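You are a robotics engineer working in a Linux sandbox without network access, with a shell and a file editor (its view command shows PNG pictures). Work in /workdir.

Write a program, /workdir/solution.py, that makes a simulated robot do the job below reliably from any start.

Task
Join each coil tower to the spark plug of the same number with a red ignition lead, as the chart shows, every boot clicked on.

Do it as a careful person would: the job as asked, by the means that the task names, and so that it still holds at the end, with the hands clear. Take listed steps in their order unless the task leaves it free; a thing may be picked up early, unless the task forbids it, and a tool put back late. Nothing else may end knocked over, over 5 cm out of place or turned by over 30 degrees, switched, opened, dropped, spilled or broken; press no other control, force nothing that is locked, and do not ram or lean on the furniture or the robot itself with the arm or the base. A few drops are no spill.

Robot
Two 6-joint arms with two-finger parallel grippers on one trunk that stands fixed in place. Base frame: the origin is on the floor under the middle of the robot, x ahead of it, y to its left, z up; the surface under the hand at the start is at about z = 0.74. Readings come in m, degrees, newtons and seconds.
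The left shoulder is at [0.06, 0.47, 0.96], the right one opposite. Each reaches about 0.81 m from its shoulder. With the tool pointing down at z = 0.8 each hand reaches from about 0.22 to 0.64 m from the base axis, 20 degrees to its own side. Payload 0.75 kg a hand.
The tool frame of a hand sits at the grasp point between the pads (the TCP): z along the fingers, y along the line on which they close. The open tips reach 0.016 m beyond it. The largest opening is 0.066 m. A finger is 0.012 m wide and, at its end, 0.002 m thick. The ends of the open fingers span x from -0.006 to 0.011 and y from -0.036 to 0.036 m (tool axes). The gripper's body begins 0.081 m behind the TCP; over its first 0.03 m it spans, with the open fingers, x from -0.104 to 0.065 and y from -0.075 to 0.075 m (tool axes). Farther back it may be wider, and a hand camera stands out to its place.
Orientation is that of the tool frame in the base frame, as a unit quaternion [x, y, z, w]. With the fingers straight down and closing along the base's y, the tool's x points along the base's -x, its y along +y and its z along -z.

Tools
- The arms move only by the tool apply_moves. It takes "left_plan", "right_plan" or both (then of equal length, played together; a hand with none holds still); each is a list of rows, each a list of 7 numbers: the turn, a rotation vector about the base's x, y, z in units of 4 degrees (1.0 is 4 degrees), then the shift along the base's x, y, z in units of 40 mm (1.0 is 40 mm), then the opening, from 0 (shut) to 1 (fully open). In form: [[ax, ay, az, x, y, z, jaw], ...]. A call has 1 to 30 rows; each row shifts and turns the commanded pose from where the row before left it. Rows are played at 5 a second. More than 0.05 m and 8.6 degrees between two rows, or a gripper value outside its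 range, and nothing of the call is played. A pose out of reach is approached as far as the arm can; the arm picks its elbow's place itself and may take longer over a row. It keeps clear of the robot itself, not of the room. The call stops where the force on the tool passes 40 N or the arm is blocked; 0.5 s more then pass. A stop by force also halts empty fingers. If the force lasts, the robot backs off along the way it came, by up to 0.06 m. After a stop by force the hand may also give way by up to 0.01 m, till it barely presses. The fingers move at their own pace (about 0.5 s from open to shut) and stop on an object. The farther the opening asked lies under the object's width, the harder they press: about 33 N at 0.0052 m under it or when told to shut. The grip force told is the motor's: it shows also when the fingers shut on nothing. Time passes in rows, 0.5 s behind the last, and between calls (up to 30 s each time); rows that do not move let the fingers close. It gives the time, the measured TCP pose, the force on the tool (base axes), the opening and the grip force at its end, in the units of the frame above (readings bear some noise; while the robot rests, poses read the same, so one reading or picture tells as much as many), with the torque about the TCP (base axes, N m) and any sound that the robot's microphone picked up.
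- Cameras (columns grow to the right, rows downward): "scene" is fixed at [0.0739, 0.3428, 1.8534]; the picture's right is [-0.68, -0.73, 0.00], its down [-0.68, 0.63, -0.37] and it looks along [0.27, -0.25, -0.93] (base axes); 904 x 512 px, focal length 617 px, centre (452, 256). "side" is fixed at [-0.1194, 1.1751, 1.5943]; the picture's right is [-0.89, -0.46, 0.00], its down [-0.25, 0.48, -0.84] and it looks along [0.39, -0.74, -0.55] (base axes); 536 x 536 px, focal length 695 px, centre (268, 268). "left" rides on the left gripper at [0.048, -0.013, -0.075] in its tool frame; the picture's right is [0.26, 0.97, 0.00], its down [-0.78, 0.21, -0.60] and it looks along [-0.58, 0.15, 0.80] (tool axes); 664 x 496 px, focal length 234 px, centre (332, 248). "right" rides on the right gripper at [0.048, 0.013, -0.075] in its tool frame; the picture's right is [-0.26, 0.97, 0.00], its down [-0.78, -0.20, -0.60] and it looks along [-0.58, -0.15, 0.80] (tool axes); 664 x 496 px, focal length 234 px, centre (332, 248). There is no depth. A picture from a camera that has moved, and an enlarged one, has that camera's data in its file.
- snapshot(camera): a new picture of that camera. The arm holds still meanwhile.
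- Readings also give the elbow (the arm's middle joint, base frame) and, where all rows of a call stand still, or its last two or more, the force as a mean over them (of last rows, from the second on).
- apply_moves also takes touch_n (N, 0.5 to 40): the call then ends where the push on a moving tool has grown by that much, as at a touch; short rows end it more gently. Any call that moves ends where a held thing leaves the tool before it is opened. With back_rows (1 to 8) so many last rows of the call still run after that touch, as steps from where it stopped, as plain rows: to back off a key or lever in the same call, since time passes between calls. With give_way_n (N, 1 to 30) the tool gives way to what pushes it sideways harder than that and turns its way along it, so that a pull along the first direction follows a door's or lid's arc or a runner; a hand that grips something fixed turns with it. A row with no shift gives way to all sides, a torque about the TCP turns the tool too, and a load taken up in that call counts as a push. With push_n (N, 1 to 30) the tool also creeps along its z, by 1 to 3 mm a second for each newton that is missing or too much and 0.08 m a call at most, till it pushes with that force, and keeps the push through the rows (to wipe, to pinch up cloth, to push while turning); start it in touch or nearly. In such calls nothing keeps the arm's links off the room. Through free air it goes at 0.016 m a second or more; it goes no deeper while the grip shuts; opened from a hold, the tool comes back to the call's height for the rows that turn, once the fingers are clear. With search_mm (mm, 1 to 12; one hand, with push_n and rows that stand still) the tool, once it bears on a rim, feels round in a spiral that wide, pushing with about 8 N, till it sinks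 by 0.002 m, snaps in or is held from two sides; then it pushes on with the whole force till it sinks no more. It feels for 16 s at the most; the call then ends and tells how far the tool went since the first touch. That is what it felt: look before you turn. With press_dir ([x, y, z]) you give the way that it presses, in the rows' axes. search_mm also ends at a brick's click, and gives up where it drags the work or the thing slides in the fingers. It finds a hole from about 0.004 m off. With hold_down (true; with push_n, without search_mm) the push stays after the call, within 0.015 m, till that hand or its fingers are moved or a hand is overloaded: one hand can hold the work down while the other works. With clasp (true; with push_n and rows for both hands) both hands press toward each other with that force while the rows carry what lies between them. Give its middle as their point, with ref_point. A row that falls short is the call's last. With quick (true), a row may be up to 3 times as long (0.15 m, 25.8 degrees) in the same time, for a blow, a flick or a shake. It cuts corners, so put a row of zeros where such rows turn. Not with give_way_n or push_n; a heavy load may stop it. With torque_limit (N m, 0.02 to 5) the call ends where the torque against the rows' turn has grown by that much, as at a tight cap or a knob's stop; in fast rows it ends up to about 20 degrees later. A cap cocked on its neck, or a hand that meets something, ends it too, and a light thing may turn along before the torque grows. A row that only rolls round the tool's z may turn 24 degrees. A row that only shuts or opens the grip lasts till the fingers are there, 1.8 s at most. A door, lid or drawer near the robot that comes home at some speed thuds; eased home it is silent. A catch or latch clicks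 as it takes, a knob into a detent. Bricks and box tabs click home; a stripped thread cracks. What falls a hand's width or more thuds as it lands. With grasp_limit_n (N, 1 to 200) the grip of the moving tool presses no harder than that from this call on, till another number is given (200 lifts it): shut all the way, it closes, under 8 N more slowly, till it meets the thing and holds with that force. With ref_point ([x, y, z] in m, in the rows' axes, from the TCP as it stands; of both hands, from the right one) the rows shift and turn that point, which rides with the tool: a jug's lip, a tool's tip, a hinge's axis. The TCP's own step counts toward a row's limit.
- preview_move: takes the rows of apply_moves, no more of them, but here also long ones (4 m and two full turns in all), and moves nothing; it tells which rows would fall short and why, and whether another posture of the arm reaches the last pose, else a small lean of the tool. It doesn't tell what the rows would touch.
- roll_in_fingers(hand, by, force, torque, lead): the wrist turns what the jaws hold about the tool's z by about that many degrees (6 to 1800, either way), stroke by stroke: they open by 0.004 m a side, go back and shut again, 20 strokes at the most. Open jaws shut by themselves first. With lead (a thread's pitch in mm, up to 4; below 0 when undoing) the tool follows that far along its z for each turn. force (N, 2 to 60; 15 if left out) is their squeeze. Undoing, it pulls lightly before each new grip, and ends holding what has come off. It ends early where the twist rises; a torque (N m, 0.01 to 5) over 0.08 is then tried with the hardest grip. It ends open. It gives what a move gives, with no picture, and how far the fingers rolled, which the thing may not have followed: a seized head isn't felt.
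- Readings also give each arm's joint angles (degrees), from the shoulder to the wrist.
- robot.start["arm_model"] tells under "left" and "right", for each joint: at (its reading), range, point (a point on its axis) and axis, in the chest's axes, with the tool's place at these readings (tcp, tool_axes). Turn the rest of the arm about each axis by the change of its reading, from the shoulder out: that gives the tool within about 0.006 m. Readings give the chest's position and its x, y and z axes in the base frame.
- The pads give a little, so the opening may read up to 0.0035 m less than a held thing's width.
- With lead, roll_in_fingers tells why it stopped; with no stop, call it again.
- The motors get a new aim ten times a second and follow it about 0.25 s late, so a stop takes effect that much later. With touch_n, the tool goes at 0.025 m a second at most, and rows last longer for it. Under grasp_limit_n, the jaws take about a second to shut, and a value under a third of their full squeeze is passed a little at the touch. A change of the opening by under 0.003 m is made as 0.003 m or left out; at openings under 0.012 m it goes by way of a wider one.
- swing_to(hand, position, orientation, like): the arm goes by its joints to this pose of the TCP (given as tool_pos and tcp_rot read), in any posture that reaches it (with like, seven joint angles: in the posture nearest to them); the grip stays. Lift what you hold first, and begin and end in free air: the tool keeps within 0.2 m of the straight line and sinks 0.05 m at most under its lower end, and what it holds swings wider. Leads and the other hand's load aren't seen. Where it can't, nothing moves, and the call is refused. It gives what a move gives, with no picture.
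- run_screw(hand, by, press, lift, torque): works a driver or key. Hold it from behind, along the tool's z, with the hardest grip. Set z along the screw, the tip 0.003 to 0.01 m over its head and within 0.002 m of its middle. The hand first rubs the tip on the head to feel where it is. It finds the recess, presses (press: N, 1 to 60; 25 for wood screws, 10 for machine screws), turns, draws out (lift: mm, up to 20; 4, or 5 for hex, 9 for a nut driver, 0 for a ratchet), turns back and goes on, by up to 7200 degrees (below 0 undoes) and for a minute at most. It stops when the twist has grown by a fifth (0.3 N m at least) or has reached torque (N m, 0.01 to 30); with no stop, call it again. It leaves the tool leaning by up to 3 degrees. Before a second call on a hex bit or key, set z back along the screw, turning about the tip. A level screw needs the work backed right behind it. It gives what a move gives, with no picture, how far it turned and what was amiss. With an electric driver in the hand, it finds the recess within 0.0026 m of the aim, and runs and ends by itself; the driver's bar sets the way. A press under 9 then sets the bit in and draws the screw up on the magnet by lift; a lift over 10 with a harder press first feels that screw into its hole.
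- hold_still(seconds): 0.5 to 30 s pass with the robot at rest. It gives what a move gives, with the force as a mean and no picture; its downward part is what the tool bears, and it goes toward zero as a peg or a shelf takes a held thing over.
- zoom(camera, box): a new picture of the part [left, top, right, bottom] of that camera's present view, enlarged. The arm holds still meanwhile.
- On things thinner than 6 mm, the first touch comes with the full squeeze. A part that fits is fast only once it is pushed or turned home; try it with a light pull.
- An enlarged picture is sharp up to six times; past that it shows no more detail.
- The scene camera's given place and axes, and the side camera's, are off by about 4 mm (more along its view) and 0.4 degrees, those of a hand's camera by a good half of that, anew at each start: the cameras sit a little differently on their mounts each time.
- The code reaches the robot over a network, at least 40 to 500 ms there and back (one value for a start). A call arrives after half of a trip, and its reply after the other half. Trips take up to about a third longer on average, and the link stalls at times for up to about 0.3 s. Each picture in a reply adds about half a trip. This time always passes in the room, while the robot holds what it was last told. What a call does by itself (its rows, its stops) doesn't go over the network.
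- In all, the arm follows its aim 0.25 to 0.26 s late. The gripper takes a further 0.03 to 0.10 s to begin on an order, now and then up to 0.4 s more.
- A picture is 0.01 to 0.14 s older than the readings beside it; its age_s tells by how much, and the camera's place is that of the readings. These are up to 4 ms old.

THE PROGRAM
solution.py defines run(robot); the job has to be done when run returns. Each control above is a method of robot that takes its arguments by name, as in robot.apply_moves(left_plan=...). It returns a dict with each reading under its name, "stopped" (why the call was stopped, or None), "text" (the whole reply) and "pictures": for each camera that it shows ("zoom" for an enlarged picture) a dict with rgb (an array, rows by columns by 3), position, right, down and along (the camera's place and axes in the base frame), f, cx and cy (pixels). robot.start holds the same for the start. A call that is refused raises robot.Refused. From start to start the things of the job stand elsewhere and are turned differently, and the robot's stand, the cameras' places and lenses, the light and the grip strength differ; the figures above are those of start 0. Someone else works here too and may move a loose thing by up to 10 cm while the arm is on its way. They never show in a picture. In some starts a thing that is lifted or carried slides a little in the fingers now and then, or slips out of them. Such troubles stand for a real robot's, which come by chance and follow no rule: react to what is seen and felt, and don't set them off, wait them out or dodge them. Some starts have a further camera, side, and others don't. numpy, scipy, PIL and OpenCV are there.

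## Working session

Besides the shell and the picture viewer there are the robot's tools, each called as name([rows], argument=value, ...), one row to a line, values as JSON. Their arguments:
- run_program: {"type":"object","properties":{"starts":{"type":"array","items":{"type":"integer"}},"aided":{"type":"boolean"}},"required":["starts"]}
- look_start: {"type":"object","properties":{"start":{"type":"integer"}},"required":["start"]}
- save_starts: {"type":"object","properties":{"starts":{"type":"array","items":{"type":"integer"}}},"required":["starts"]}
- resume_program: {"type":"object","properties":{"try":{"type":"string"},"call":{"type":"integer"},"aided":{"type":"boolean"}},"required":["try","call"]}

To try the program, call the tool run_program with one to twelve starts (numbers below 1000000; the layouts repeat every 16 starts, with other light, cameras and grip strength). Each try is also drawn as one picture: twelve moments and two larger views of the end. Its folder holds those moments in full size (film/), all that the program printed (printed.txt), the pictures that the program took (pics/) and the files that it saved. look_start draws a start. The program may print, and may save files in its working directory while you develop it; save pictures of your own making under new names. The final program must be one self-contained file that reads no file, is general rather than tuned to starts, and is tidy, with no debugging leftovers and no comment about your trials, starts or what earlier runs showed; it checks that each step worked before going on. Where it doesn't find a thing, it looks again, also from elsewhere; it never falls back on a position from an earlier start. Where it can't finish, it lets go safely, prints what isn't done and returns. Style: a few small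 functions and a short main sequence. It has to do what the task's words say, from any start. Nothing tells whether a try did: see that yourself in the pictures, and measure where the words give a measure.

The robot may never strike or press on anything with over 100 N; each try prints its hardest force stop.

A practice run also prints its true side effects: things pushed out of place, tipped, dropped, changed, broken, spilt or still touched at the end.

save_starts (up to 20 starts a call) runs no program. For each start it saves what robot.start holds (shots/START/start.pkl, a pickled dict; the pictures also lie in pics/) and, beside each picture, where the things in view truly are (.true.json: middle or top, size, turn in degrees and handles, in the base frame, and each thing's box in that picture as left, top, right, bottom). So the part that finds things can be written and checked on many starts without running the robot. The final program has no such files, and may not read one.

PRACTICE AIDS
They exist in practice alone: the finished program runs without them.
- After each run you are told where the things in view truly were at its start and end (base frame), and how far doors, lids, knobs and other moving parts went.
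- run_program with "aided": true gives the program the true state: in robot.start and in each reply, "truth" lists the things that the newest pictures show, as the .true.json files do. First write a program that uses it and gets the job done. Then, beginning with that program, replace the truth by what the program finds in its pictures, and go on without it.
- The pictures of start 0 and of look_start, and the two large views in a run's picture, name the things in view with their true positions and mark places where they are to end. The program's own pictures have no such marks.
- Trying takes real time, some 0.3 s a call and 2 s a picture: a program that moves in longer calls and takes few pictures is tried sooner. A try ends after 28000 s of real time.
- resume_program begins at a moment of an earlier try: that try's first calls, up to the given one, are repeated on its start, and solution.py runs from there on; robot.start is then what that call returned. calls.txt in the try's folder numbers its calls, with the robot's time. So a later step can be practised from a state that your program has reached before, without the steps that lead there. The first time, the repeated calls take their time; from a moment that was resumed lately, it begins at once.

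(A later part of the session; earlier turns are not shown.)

View /workdir/pics/m0.png

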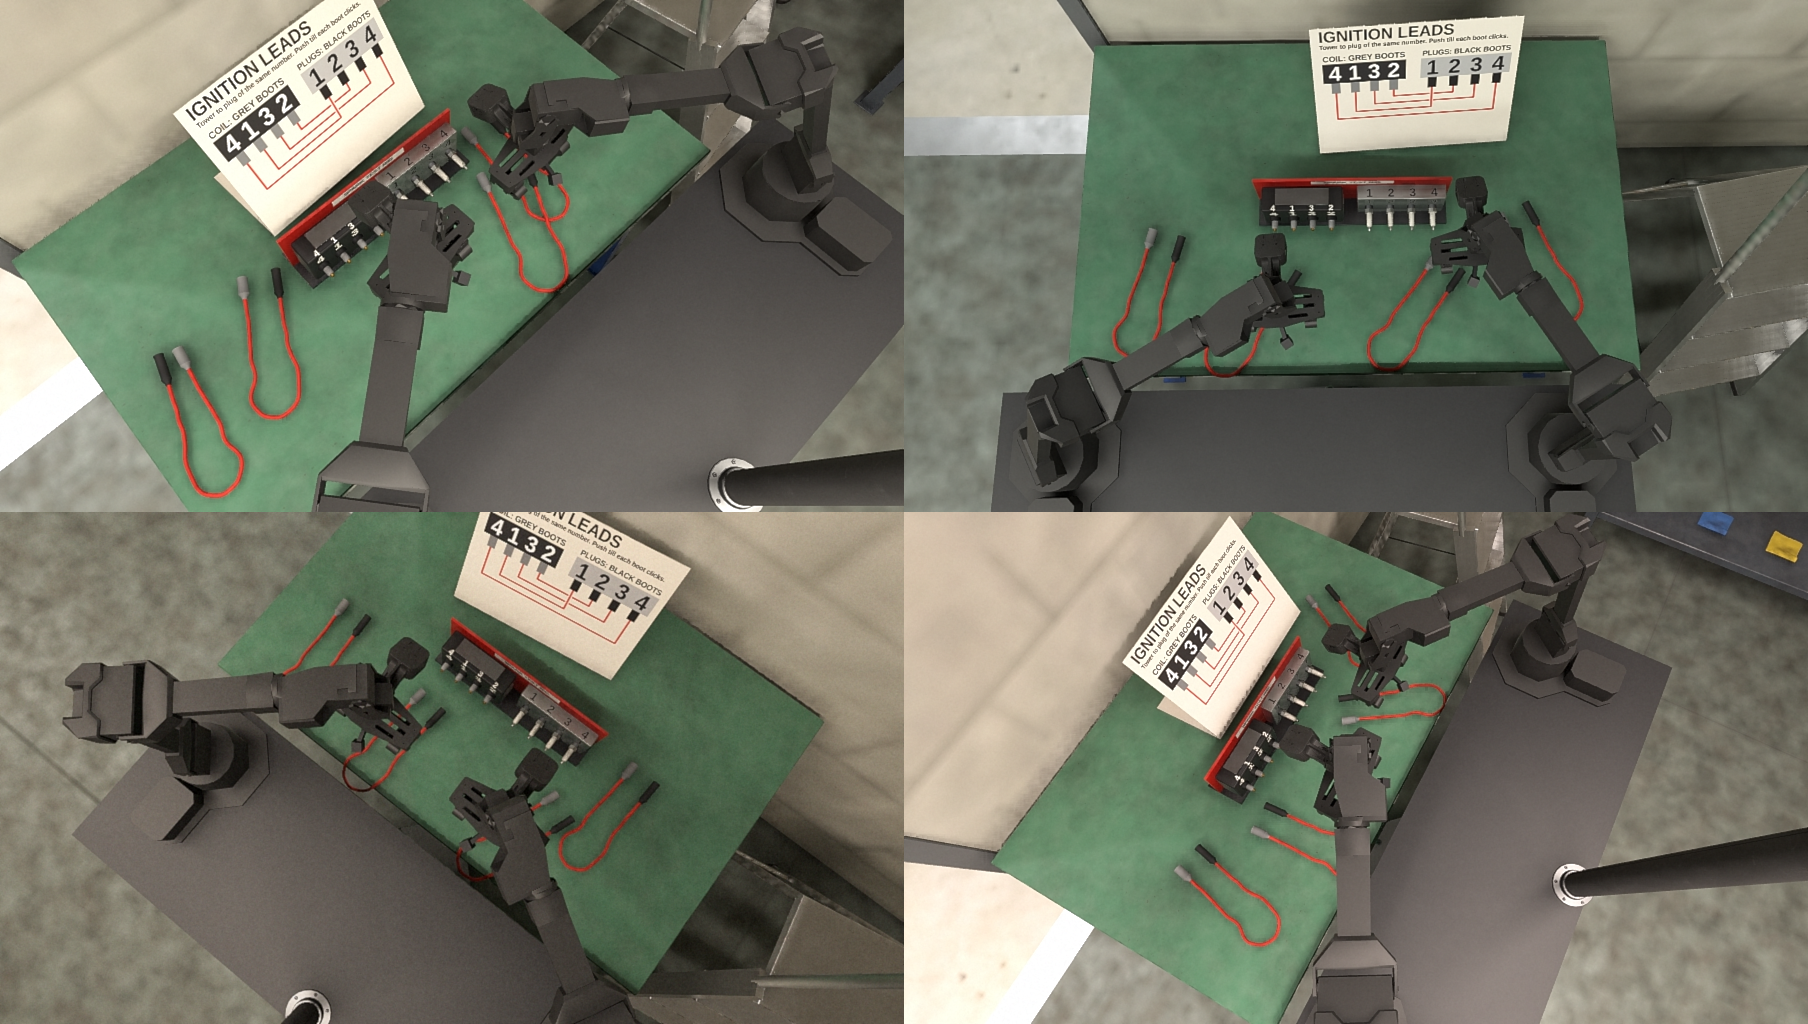

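View /workdir/pics/m1.png

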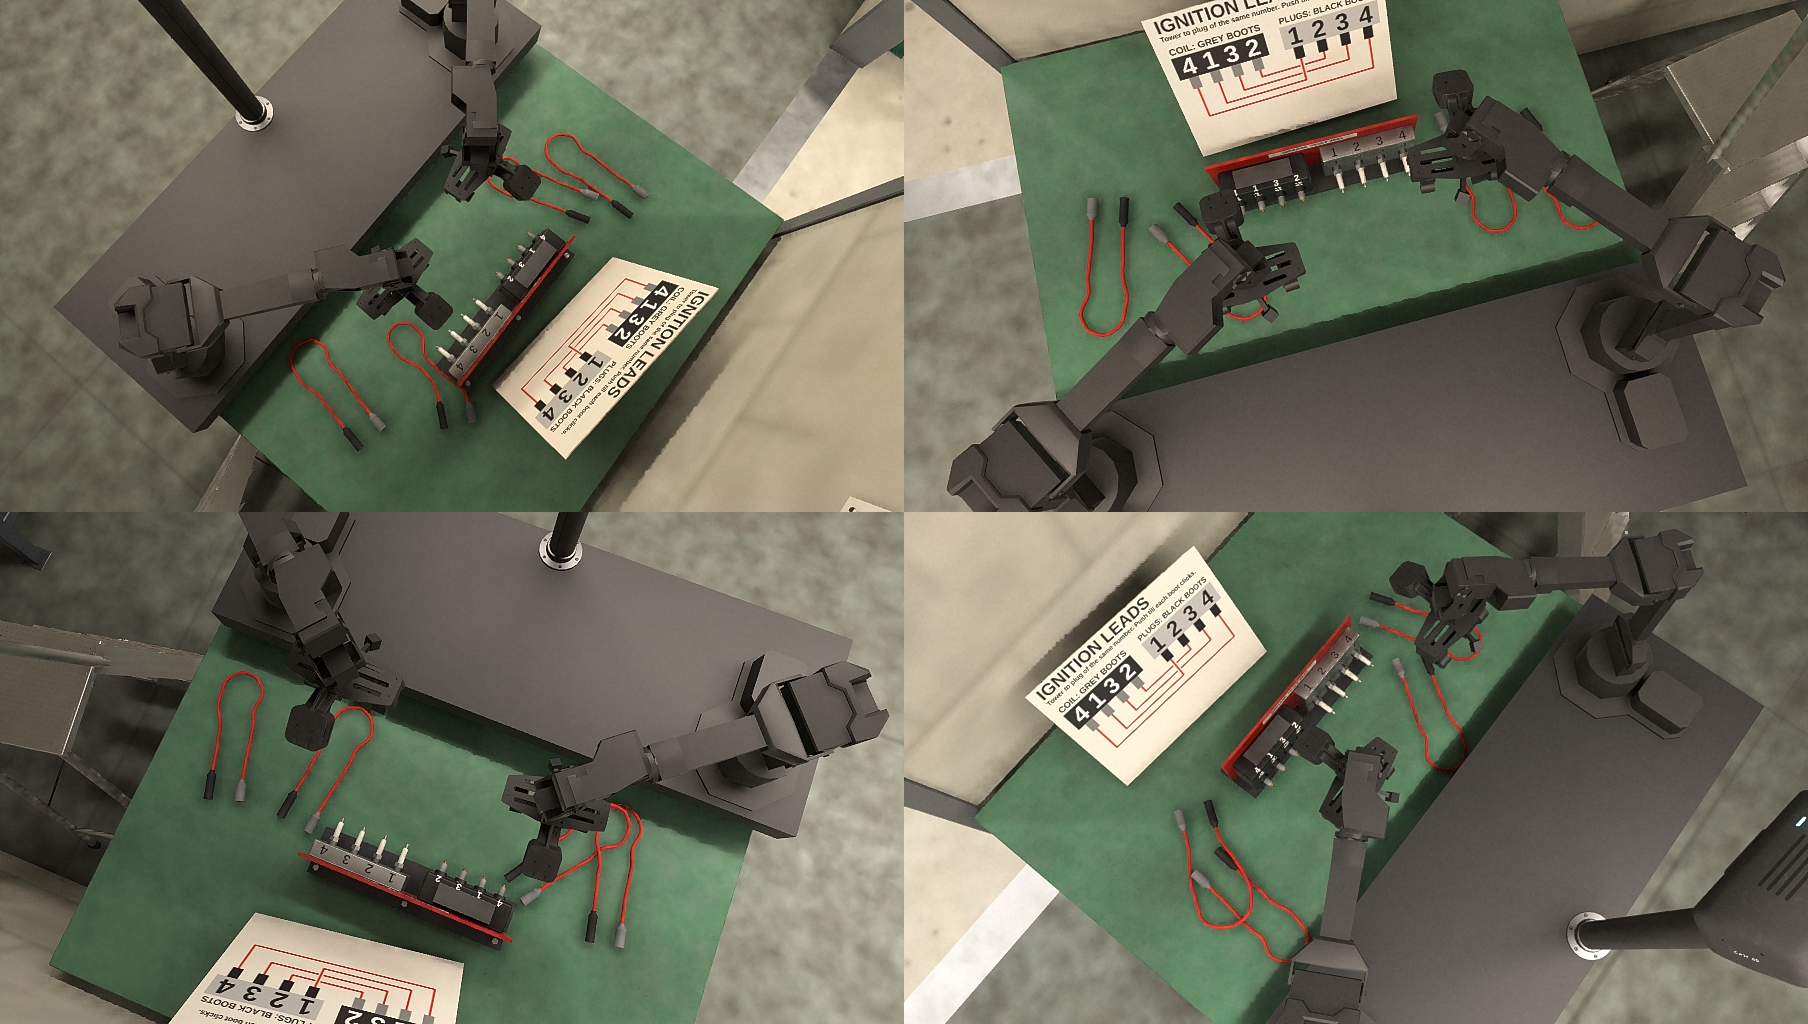

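View /workdir/pics/m2.png

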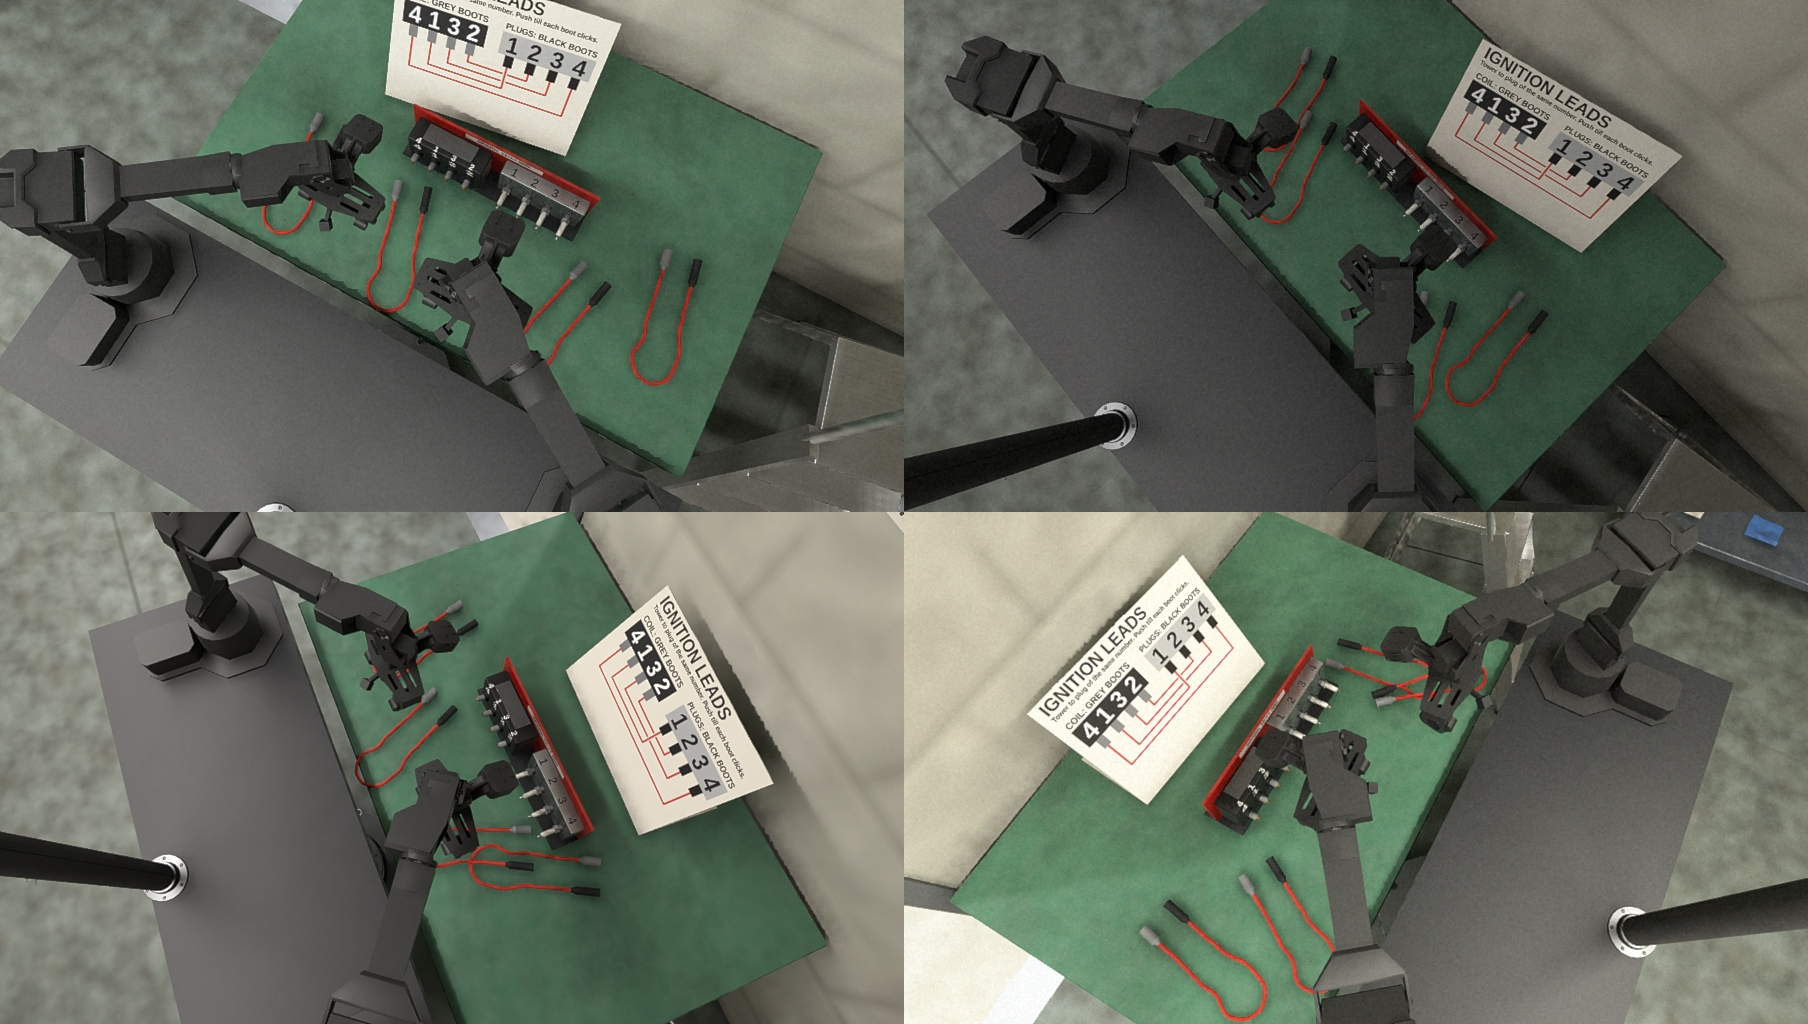

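View /workdir/pics/m3.png

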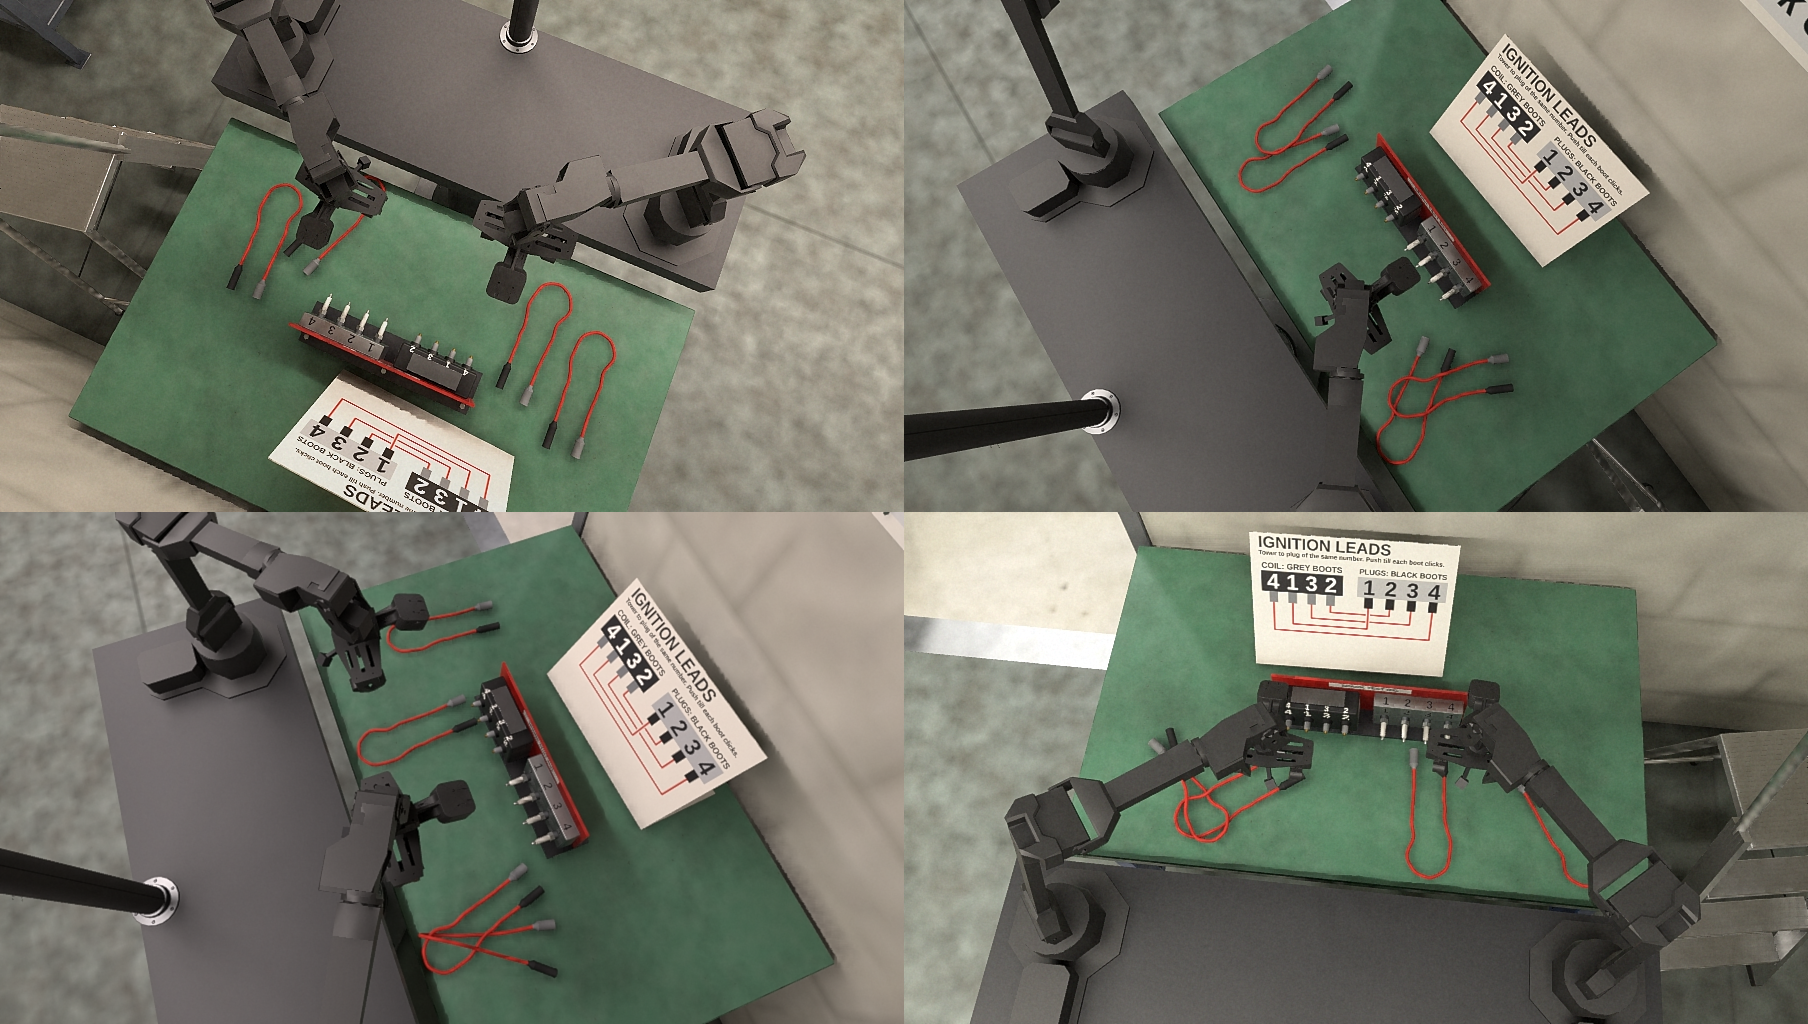

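```bash
cd /workdir; python3 -c "
import json,pickle,glob
for i in range(16):
    s=pickle.load(open(f'shots/{i}/start.pkl','rb'))
    th={}
    for f in glob.glob(f'shots/{i}/pics/*.true.json'):
        for t in json.load(open(f))['things']:
            if 'boot' in t['name']: th[tuple(t['centre'])]=(t['name'][0],t['yaw'],t['tilt'])
            elif 'lead' not in t['name']: print(t)
    print(i,'sh',s['arm_model']['left']['point'][1],s['chest position'],s['left_tool_pos'],s['right_tool_pos'],s['pictures']['scene']['position'],s['pictures']['scene']['f'],s['pictures']['left']['f'])
    print('   ',' '.join(f'{v[0]}({k[0]:.2f},{k[1]:.2f},{k[2]:.3f})' for k,v in sorted(th.items(),key=lambda a:-a[0][1])))
"
cat > solution.py <<'E'
import numpy as np, cv2
def proj(p,X):
    d=np.array(X)-p['position']
    return p['cx']+p['f']*(d@p['right'])/(d@p['along']), p['cy']+p['f']*(d@p['down'])/(d@p['along'])
def run(robot):
    print([m for m in dir(robot) if not m.startswith('_')])
    r=robot.apply_moves(left_plan=[[0,0,0,-0.2,1,0.2,1]]*7,right_plan=[[0,0,0,-0.2,-1,0.2,1]]*7)
    print(r['text']); print(r.keys(), r['pictures'].keys())
    p=robot.snapshot(camera='scene')
    print(p['text']); print(p.keys())
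    p=p['pictures']['scene']
    for X in ([0.55,0.13,0.79],[0.55,-0.05,0.79]):
        u,v=proj(p,X)
        z=robot.zoom(camera='scene',box=[int(u-75),int(v-60),int(u+75),int(v+60)])
        print(z['text'],{k:(v if k!='rgb' else v.shape) for k,v in z['pictures']['zoom'].items()})
    p=robot.start['pictures']['side']
    for X in ([0.55,0.13,0.79],[0.55,-0.05,0.79]):
        u,v=proj(p,X)
        z=robot.zoom(camera='side',box=[int(u-50),int(v-50),int(u+50),int(v+50)])
        print(z['text'],{k:(v if k!='rgb' else v.shape) for k,v in z['pictures']['zoom'].items()})
E
```

```text
0 sh [0.06, 0.47, 0.0] [0.0, 0.0002, 0.96] [0.3096, 0.173, 1.0538] [0.3437, -0.0739, 1.0018] [0.0739 0.3428 1.8534] 617.3 234.0
    b(0.59,0.57,0.750) g(0.58,0.53,0.751) g(0.62,0.37,0.750) b(0.58,0.32,0.749) g(0.47,-0.12,0.750) g(0.57,-0.17,0.750) b(0.42,-0.20,0.750) b(0.56,-0.24,0.749)
1 sh [0.06, 0.47, 0.0] [-0.0001, -0.0, 0.9601] [0.286, 0.0444, 1.0533] [0.3802, -0.2831, 1.0266] [ 0.1015 -0.0749  2.2201] 703.4 234.0
    g(0.51,0.36,0.750) b(0.48,0.30,0.749) g(0.44,0.10,0.750) b(0.40,0.05,0.749) g(0.45,-0.25,0.750) b(0.40,-0.30,0.749) g(0.53,-0.41,0.750) b(0.55,-0.47,0.749)
2 sh [0.06, 0.47, 0.0] [0.0, 0.0002, 0.96] [0.2974, 0.1923, 1.0824] [0.2841, -0.0473, 1.0723] [ 0.2122 -0.0063  1.9072] 516.0 234.0
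    g(0.49,0.53,0.750) b(0.49,0.46,0.749) g(0.43,0.25,0.750) b(0.42,0.19,0.749) g(0.43,-0.13,0.750) b(0.41,-0.19,0.749) g(0.59,-0.23,0.750) b(0.58,-0.30,0.749)
3 sh [0.06, 0.47, 0.0] [0.0, -0.0002, 0.9599] [0.2749, 0.0912, 1.0661] [0.3274, -0.1325, 1.0033] [0.1754 0.2702 1.8533] 467.9 234.0
    g(0.56,0.38,0.750) b(0.54,0.32,0.749) g(0.45,0.21,0.750) b(0.45,0.15,0.749) g(0.40,-0.14,0.750) b(0.44,-0.20,0.749) g(0.66,-0.40,0.750) b(0.63,-0.46,0.749)
4 sh [0.06, 0.47, 0.0] [0.0, -0.0001, 0.9599] [0.3227, 0.1438, 1.024] [0.3367, -0.1032, 1.0021] [ 0.4834 -0.1307  1.9207] 500.3 234.0
    g(0.61,0.45,0.750) b(0.60,0.39,0.749) g(0.52,0.37,0.750) b(0.53,0.30,0.749) g(0.61,-0.22,0.750) b(0.56,-0.26,0.749) g(0.46,-0.36,0.750) b(0.44,-0.42,0.749)
5 sh [0.06, 0.47, 0.0] [-0.0002, -0.0, 0.96] [0.2705, 0.1052, 1.0638] [0.3587, -0.2151, 1.0577] [ 0.1256 -0.0045  1.9179] 596.7 234.0
    g(0.56,0.43,0.750) b(0.54,0.37,0.749) g(0.48,0.31,0.750) b(0.50,0.25,0.749) g(0.56,-0.30,0.750) b(0.56,-0.37,0.749) g(0.50,-0.42,0.750) b(0.52,-0.48,0.749)
6 sh [0.06, 0.47, 0.0] [-0.0001, -0.0001, 0.9599] [0.3259, 0.1366, 1.0029] [0.2989, -0.1899, 1.1166] [0.4708 0.0309 1.8993] 569.1 234.0
    g(0.46,0.38,0.750) b(0.47,0.33,0.750) g(0.46,0.20,0.750) b(0.42,0.15,0.749) g(0.48,-0.26,0.750) b(0.47,-0.33,0.749) g(0.48,-0.43,0.750) b(0.49,-0.49,0.749)
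7 sh [0.06, 0.47, 0.0] [-0.0001, -0.0001, 0.9601] [0.273, 0.0964, 1.0588] [0.3002, -0.1875, 1.1177] [0.1171 0.2838 2.1899] 703.4 234.0
    g(0.46,0.37,0.750) b(0.45,0.31,0.749) g(0.57,0.31,0.750) b(0.53,0.26,0.749) g(0.42,-0.24,0.750) b(0.38,-0.29,0.749) g(0.54,-0.29,0.750) b(0.55,-0.36,0.749)
8 sh [0.06, 0.47, 0.0] [-0.0, 0.0001, 0.96] [0.3244, 0.1409, 1.0035] [0.2632, -0.1207, 1.093] [ 0.165  -0.1393  1.8917] 556.3 234.0
    g(0.50,0.37,0.750) b(0.50,0.31,0.749) g(0.45,0.14,0.750) b(0.46,0.08,0.749) g(0.48,-0.27,0.750) b(0.46,-0.33,0.749) g(0.59,-0.42,0.750) b(0.59,-0.49,0.749)
9 sh [0.06, 0.47, 0.0] [0.0, 0.0001, 0.9601] [0.2705, 0.104, 1.07] [0.3041, -0.1803, 1.1022] [ 0.218  -0.2189  1.8913] 524.4 234.0
    g(0.61,0.39,0.750) b(0.64,0.33,0.749) g(0.51,0.26,0.750) b(0.52,0.20,0.749) g(0.41,-0.23,0.750) b(0.44,-0.29,0.749) g(0.57,-0.36,0.750) b(0.57,-0.43,0.749)
10 sh [0.06, 0.47, 0.0] [-0.0, 0.0001, 0.9599] [0.3322, 0.1192, 1.0023] [0.3256, -0.1348, 1.0035] [ 0.2735 -0.2864  1.8438] 504.1 234.0
    g(0.57,0.40,0.750) b(0.57,0.34,0.749) g(0.42,0.20,0.750) b(0.44,0.14,0.749) g(0.49,-0.17,0.750) b(0.45,-0.24,0.750) g(0.60,-0.29,0.750) b(0.56,-0.34,0.749)
11 sh [0.06, 0.47, 0.0] [0.0, -0.0001, 0.9601] [0.3422, 0.0855, 1.0306] [0.2637, -0.1196, 1.0744] [0.197  0.3098 1.8337] 529.9 234.0
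    g(0.58,0.43,0.750) b(0.56,0.37,0.749) g(0.47,0.26,0.750) b(0.43,0.20,0.749) g(0.42,-0.25,0.751) b(0.43,-0.27,0.750) g(0.56,-0.28,0.750) b(0.56,-0.34,0.749)
12 sh [0.06, 0.47, 0.0] [-0.0001, 0.0, 0.9601] [0.3096, 0.1717, 1.0927] [0.329, -0.1276, 1.0029] [0.5116 0.1392 1.9005] 505.0 234.0
    g(0.59,0.47,0.750) b(0.59,0.41,0.749) g(0.54,0.33,0.750) b(0.52,0.27,0.749) g(0.47,-0.23,0.750) b(0.44,-0.29,0.749) g(0.56,-0.32,0.750) b(0.56,-0.38,0.749)
13 sh [0.06, 0.47, 0.0] [0.0, 0.0, 0.96] [0.4192, 0.7613, 0.9965] [0.3206, -0.1486, 1.0307] [ 0.2636 -0.2321  1.9745] 541.6 234.0
    g(0.61,0.42,0.750) b(0.62,0.36,0.749) g(0.54,0.29,0.750) b(0.53,0.25,0.749) g(0.42,-0.26,0.750) b(0.45,-0.32,0.749) g(0.54,-0.38,0.750) b(0.51,-0.43,0.749)
14 sh [0.06, 0.47, 0.0] [0.0001, 0.0002, 0.9601] [0.3049, 0.18, 1.094] [0.2618, -0.1233, 1.0803] [ 0.2714 -0.2961  1.8405] 521.4 234.0
    g(0.65,0.45,0.750) b(0.64,0.39,0.749) g(0.49,0.23,0.750) b(0.48,0.16,0.749) g(0.46,-0.19,0.750) b(0.47,-0.24,0.751) g(0.47,-0.30,0.751) b(0.43,-0.38,0.754)
15 sh [0.06, 0.47, 0.0] [-0.0001, -0.0002, 0.9598] [0.3326, 0.1205, 1.0024] [0.3588, -0.2135, 1.0292] [-0.0838 -0.0639  2.1487] 703.4 234.0
    g(0.45,0.41,0.751) b(0.47,0.38,0.749) g(0.46,0.16,0.750) b(0.41,0.12,0.749) g(0.49,-0.14,0.750) b(0.48,-0.20,0.749) g(0.45,-0.36,0.750) b(0.48,-0.42,0.749)
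```

run_program(starts=[0], aided=true)

```text
start 0: the program ran to its end; ended at 3 s after 6 calls; force stops 0; side effects: none; picture: runs/002_start0/film.png
truly, at the start (base frame, m): red ignition lead middle [0.447, 0.582, 0.746]; grey coil boot middle [0.584, 0.53, 0.751], turned 82.0 degrees; black plug boot middle [0.591, 0.567, 0.75], turned 73.0 degrees; red ignition lead middle [0.476, 0.415, 0.744]; grey coil boot middle [0.62, 0.372, 0.75], turned -119.0 degrees; black plug boot middle [0.585, 0.318, 0.749], turned -119.0 degrees; red ignition lead middle [0.316, -0.101, 0.746]; grey coil boot middle [0.472, -0.12, 0.75], turned -109.0 degrees; black plug boot middle [0.423, -0.202, 0.75], turned -118.0 degrees; red ignition lead middle [0.422, -0.192, 0.744]; grey coil boot middle [0.572, -0.174, 0.75], turned -96.0 degrees; black plug boot middle [0.559, -0.237, 0.749], turned -94.0 degrees
truly, at the end (base frame, m): red ignition lead middle [0.447, 0.582, 0.746]; grey coil boot middle [0.584, 0.53, 0.751], turned 82.0 degrees; black plug boot middle [0.591, 0.567, 0.75], turned 73.0 degrees; red ignition lead middle [0.476, 0.415, 0.744]; grey coil boot middle [0.62, 0.372, 0.75], turned -119.0 degrees; black plug boot middle [0.585, 0.318, 0.749], turned -119.0 degrees; red ignition lead middle [0.316, -0.101, 0.746]; grey coil boot middle [0.472, -0.12, 0.75], turned -109.0 degrees; black plug boot middle [0.423, -0.202, 0.75], turned -118.0 degrees; red ignition lead middle [0.422, -0.192, 0.744]; grey coil boot middle [0.572, -0.174, 0.75], turned -96.0 degrees; black plug boot middle [0.559, -0.237, 0.749], turned -94.0 degrees
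6, 2.8]
left_moment: [-0.04, -0.08, 0.02]
left_gripper_width: 0.066
left_grasp_force: 0.0
left_joint angles: [5.2, -29.1, 0.0, 107.1, -0.1, 102.6, 5.2]
left_elbow: [-0.0332, 0.4789, 1.2511]
right_tool_pos: [0.289, -0.3513, 1.0599]
right_tcp_rot: [-0.002, 1.0, -0.004, -0.005]
right_force: [3.0, 2.5, 0.7]
right_moment: [0.08, -0.07, -0.04]
right_gripper_width: 0.066
right_grasp_force: 0.0
right_joint angles: [27.4, -18.7, 0.0, 109.4, -0.1, 90.0, 27.2]
right_elbow: [0.025, -0.4882, 1.2631]
left joints allow a turn about the tool's z of: [180.0, -170.0]
right joints allow a turn about the tool's z of: [140.0, -200.0]
chest position: [0.0, 0.0002, 0.96]
chest axes: [[1.0, 0.0, 0.0], [0.0, 1.0, 0.0], [0.0, 0.0, 1.0]]
dict_keys(['stopped', 'text', 'time_s', 'left_tool_pos', 'left_tcp_rot', 'left_force', 'left_moment', 'left_gripper_width', 'left_grasp_force', 'left_joint angles', 'left_elbow', 'right_tool_pos', 'right_tcp_rot', 'right_force', 'right_moment', 'right_gripper_width', 'right_grasp_force', 'right_joint angles', 'right_elbow', "left joints allow a turn about the tool's z of", "right joints allow a turn about the tool's z of", 'chest position', 'chest axes', 'truth', 'pictures']) dict_keys([])
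taken
dict_keys(['stopped', 'text', 'taken', 'truth', 'pictures'])
4.27 times; it has an f, cx and cy of its own {'position': array([0.0739, 0.3428, 1.8534]), 'right': array([-0.6791, -0.7341,  0.    ]), 'down': array([-0.6814,  0.6304, -0.3719]), 'along': array([ 0.273 , -0.2525, -0.9283]), 'f': 2633.9, 'cx': 831.7, 'cy': 401.1, 'age_s': 0.05, 'rgb': (512, 904, 3)}
4.27 times; it has an f, cx and cy of its own {'position': array([0.0739, 0.3428, 1.8534]), 'right': array([-0.6791, -0.7341,  0.    ]), 'down': array([-0.6814,  0.6304, -0.3719]), 'along': array([ 0.273 , -0.2525, -0.9283]), 'f': 2633.9, 'cx': 528.8, 'cy': 640.0, 'age_s': 0.031, 'rgb': (512, 904, 3)}
5.36 times; it has an f, cx and cy of its own {'position': array([-0.1194,  1.1751,  1.5943]), 'right': array([-0.8883, -0.4593,  0.    ]), 'down': array([-0.2503,  0.4841, -0.8384]), 'along': array([ 0.3851, -0.7448, -0.545 ]), 'f': 3723.4, 'cx': 557.4, 'cy': 268.0, 'age_s': 0.053, 'rgb': (536, 536, 3)}
5.36 times; it has an f, cx and cy of its own {'position': array([-0.1194,  1.1751,  1.5943]), 'right': array([-0.8883, -0.4593,  0.    ]), 'down': array([-0.2503,  0.4841, -0.8384]), 'along': array([ 0.3851, -0.7448, -0.545 ]), 'f': 3723.4, 'cx': 343.0, 'cy': 471.7, 'age_s': 0.038, 'rgb': (536, 536, 3)}
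```

```bash
cd /workdir; ls -R runs/002_start0; head -30 runs/002_start0/printed.txt; cat runs/002_start0/calls.txt
```

```text
runs/002_start0:
calls.txt
film
film.png
pics
printed.txt
solution.py

runs/002_start0/film:
00_0s.png
01_0s.png
02_0s.png
03_2s.png
04_2s.png
05_2s.png
06_2s.png
07_2s.png
08_2s.png
09_3s.png
10_3s.png
11_3s.png

runs/002_start0/pics:
000_left.json
000_left.png
000_right.json
000_right.png
000_scene.json
000_scene.png
000_side.json
000_side.png
002_scene.json
002_scene.png
003_zoom.json
003_zoom.png
004_zoom.json
004_zoom.png
005_zoom.json
005_zoom.png
006_zoom.json
006_zoom.png
['Refused', 'start']
time_s: 2.0
left_tool_pos: [0.2565, 0.4524, 1.1134]
left_tcp_rot: [0.0, 1.0, 0.001, -0.005]
left_force: [2.7, -0.6, 2.8]
left_moment: [-0.04, -0.08, 0.02]
left_gripper_width: 0.066
left_grasp_force: 0.0
left_joint angles: [5.2, -29.1, 0.0, 107.1, -0.1, 102.6, 5.2]
left_elbow: [-0.0332, 0.4789, 1.2511]
right_tool_pos: [0.289, -0.3513, 1.0599]
right_tcp_rot: [-0.002, 1.0, -0.004, -0.005]
right_force: [3.0, 2.5, 0.7]
right_moment: [0.08, -0.07, -0.04]
right_gripper_width: 0.066
right_grasp_force: 0.0
right_joint angles: [27.4, -18.7, 0.0, 109.4, -0.1, 90.0, 27.2]
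right_elbow: [0.025, -0.4882, 1.2631]
left joints allow a turn about the tool's z of: [180.0, -170.0]
right joints allow a turn about the tool's z of: [140.0, -200.0]
chest position: [0.0, 0.0002, 0.96]
chest axes: [[1.0, 0.0, 0.0], [0.0, 1.0, 0.0], [0.0, 0.0, 1.0]]
dict_keys(['stopped', 'text', 'time_s', 'left_tool_pos', 'left_tcp_rot', 'left_force', 'left_moment', 'left_gripper_width', 'left_grasp_force', 'left_joint angles', 'left_elbow', 'right_tool_pos', 'right_tcp_rot', 'right_force', 'right_moment', 'right_gripper_width', 'right_grasp_force', 'right_joint angles', 'right_elbow', "left joints allow a turn about the tool's z of", "right joints allow a turn about the tool's z of", 'chest position', 'chest axes', 'truth', 'pictures']) dict_keys([])
taken
dict_keys(['stopped', 'text', 'taken', 'truth', 'pictures'])
4.27 times; it has an f, cx and cy of its own {'position': array([0.0739, 0.3428, 1.8534]), 'right': array([-0.6791, -0.7341,  0.    ]), 'down': array([-0.6814,  0.6304, -0.3719]), 'along': array([ 0.273 , -0.2525, -0.9283]), 'f': 2633.9, 'cx': 831.7, 'cy': 401.1, 'age_s': 0.05, 'rgb': (512, 904, 3)}
4.27 times; it has an f, cx and cy of its own {'position': array([0.0739, 0.3428, 1.8534]), 'right': array([-0.6791, -0.7341,  0.    ]), 'down': array([-0.6814,  0.6304, -0.3719]), 'along': array([ 0.273 , -0.2525, -0.9283]), 'f': 2633.9, 'cx': 528.8, 'cy': 640.0, 'age_s': 0.031, 'rgb': (512, 904, 3)}
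5.36 times; it has an f, cx and cy of its own {'position': array([-0.1194,  1.1751,  1.5943]), 'right': array([-0.8883, -0.4593,  0.    ]), 'down': array([-0.2503,  0.4841, -0.8384]), 'along': array([ 0.3851, -0.7448, -0.545 ]), 'f': 3723.4, 'cx': 557.4, 'cy': 268.0, 'age_s': 0.053, 'rgb': (536, 536, 3)}
5.36 times; it has an f, cx and cy of its own {'position': array([-0.1194,  1.1751,  1.5943]), 'right': array([-0.8883, -0.4593,  0.    ]), 'down': array([-0.2503,  0.4841, -0.8384]), 'along': array([ 0.3851, -0.7448, -0.545 ]), 'f': 3723.4, 'cx': 343.0, 'cy': 471.7, 'age_s': 0.038, 'rgb': (536, 536, 3)}
1 2.0 s apply_moves
2 2.0 s snapshot
3 2.1 s zoom
4 2.2 s zoom
5 2.3 s zoom
6 2.6 s zoom
```

View /workdir/runs/002_start0/pics/003_zoom.png

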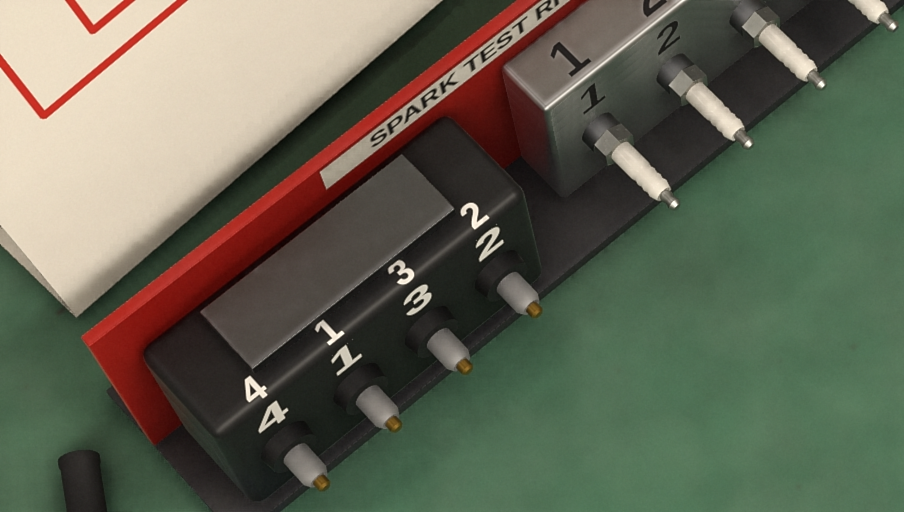

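View /workdir/runs/002_start0/pics/004_zoom.png

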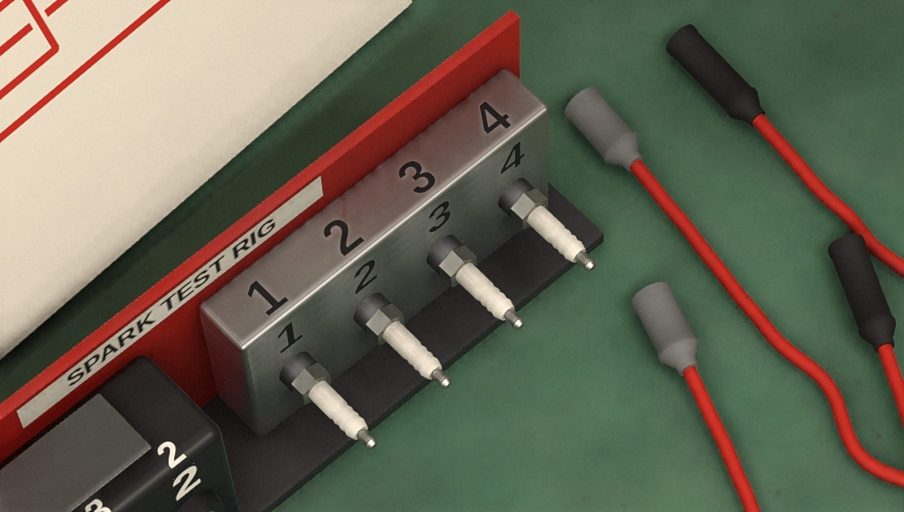

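View /workdir/runs/002_start0/pics/005_zoom.png

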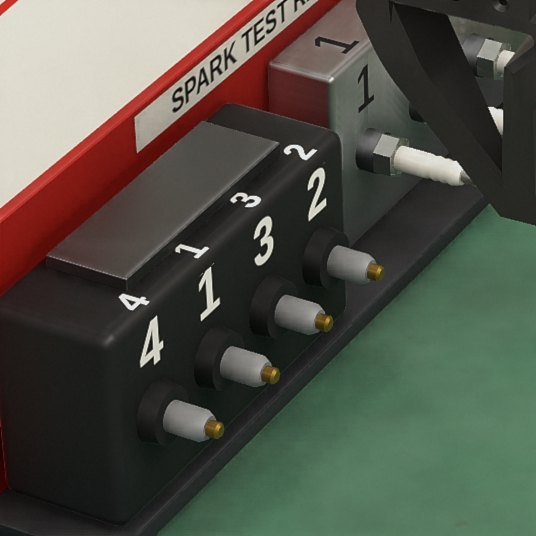

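View /workdir/runs/002_start0/pics/006_zoom.png

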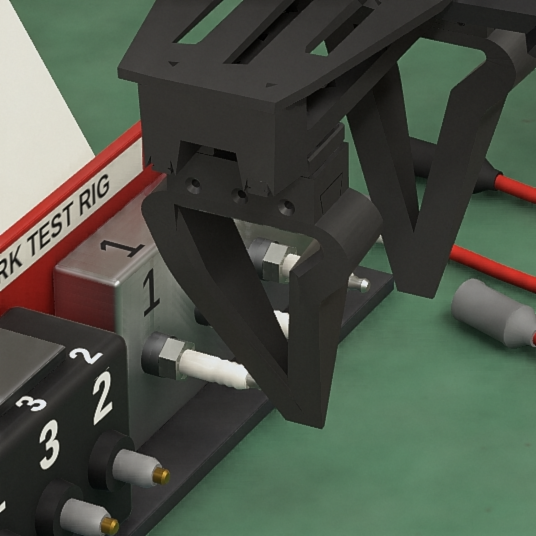

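View /workdir/runs/002_start0/film.png

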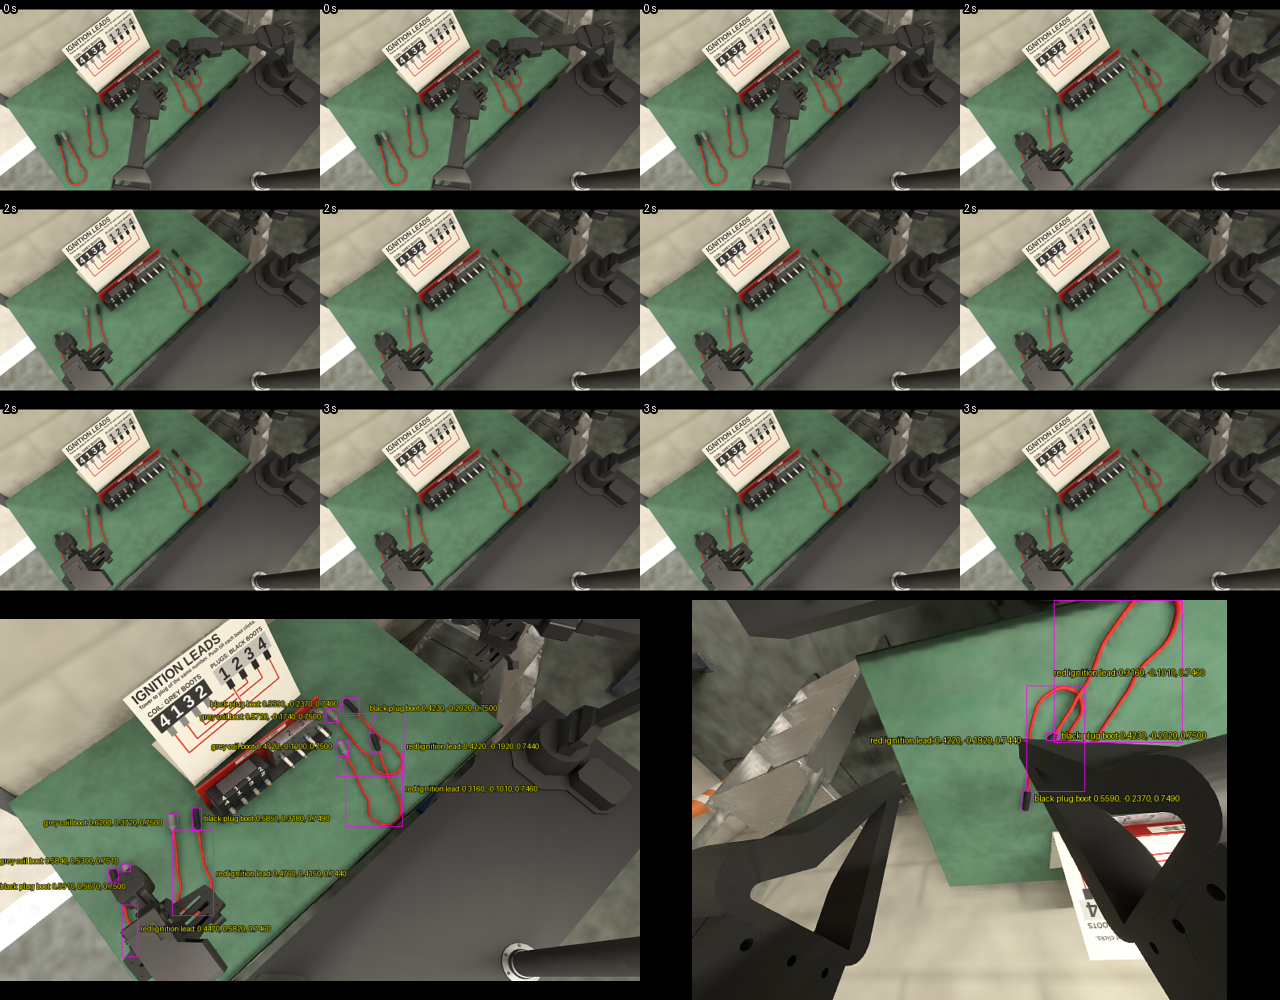

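```bash
mkdir -p /workdir/dev; cd /workdir; cat > dev/util.py <<'E'
import numpy as np, json, cv2, pickle, glob
def load(path):
    path=path.replace('.png','').replace('.json','')
    p=json.load(open(path+'.json'))
    for k in ('position','right','down','along'): p[k]=np.array(p[k])
    p['rgb']=cv2.imread(path+'.png')[:,:,::-1].copy()
    return p
def ray(p,u,v):
    d=p['along']+p['right']*(u-p['cx'])/p['f']+p['down']*(v-p['cy'])/p['f']
    return d/np.linalg.norm(d)
def tri(obs):
    A=np.zeros((3,3));b=np.zeros(3)
    for p,u,v in obs:
        d=ray(p,u,v);M=np.eye(3)-np.outer(d,d);A+=M;b+=M@p['position']
    return np.linalg.solve(A,b)
def onz(p,u,v,z):
    d=ray(p,u,v);return p['position']+d*(z-p['position'][2])/d[2]
def proj(p,X):
    d=np.asarray(X,float)-p['position'];z=d@p['along']
    return np.stack([p['cx']+p['f']*(d@p['right'])/z,p['cy']+p['f']*(d@p['down'])/z],-1)
def montage(files,out,cols=2,w=None):
    ims=[cv2.imread(f) if isinstance(f,str) else f for f in files]
    h0,w0=ims[0].shape[:2]
    w=w or w0; h=int(h0*w/w0)
    o=[]
    for f,i in zip(files,ims):
        s=min(w/i.shape[1],h/i.shape[0]); j=cv2.resize(i,None,fx=s,fy=s,interpolation=cv2.INTER_AREA)[:h,:w]
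        c=np.zeros((h,w,3),np.uint8); c[:j.shape[0],:j.shape[1]]=j
        if isinstance(f,str): cv2.putText(c,f.split('/')[-1][:-4],(3,14),0,0.5,(0,255,255),1)
        o.append(c)
    while len(o)%cols: o.append(np.zeros_like(o[0]))
    cv2.imwrite(out,np.vstack([np.hstack(o[i:i+cols]) for i in range(0,len(o),cols)]))
E
python3 -c "
import sys; sys.path.insert(0,'dev')
from util import *
np.set_printoptions(precision=4,suppress=True)
d='runs/002_start0/pics/'
a,b,c,e=[load(d+f'00{i}_zoom') for i in (3,4,5,6)]
for s,t in zip([(321,483),(393,423),(464,366),(534,310)],[(214,429),(271,375),(324,322),(375,271)]): print('tower',tri([(a,*s),(c,*t)]))
print('plug4',tri([(b,590,266),(e,364,283)]))
print('blk corner',tri([(b,243,346),(e,118,280)]),tri([(b,202,306),(e,55,268)]))
print('coil lid',tri([(a,253,367),(c,128,279)]),tri([(a,202,313),(c,47,257)]),tri([(a,453,209),(c,279,143)]),tri([(a,403,155),(c,205,123)]))
print('label',tri([(a,320,172),(c,134,119)]),tri([(a,329,188),(c,137,153)]))
print('hex1',tri([(b,311,383),(e,172,358)]))
for uv in [(372,443),(447,382),(519,323),(590,266)]: print(onz(b,*uv,0.79))
S=set()
for f in glob.glob('shots/*/pics/*.true.json'):
    for t in json.load(open(f))['things']:
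        if 'boot' in t['name']: S.add((t['name'],tuple(t['size'])))
print(S)
"
```

```text
tower [0.5052 0.2412 0.7978]
tower [0.5053 0.2011 0.7974]
tower [0.505  0.1618 0.798 ]
tower [0.5046 0.1225 0.7986]
plug4 [ 0.523  -0.1034  0.7617]
blk corner [0.5554 0.0661 0.8442] [0.5843 0.0659 0.8417]
coil lid [0.5432 0.2348 0.8486] [0.5778 0.2354 0.848 ] [0.5427 0.128  0.8495] [0.5771 0.1271 0.8487]
label [0.5862 0.1614 0.866 ] [0.5862 0.1606 0.8502]
hex1 [0.5434 0.0435 0.7983]
[0.5042 0.0405 0.79  ]
[ 0.5041 -0.0047  0.79  ]
[ 0.5042 -0.0491  0.79  ]
[ 0.5039 -0.0933  0.79  ]
{('grey coil boot', (0.019, 0.019, 0.044)), ('black plug boot', (0.018, 0.018, 0.06))}
```

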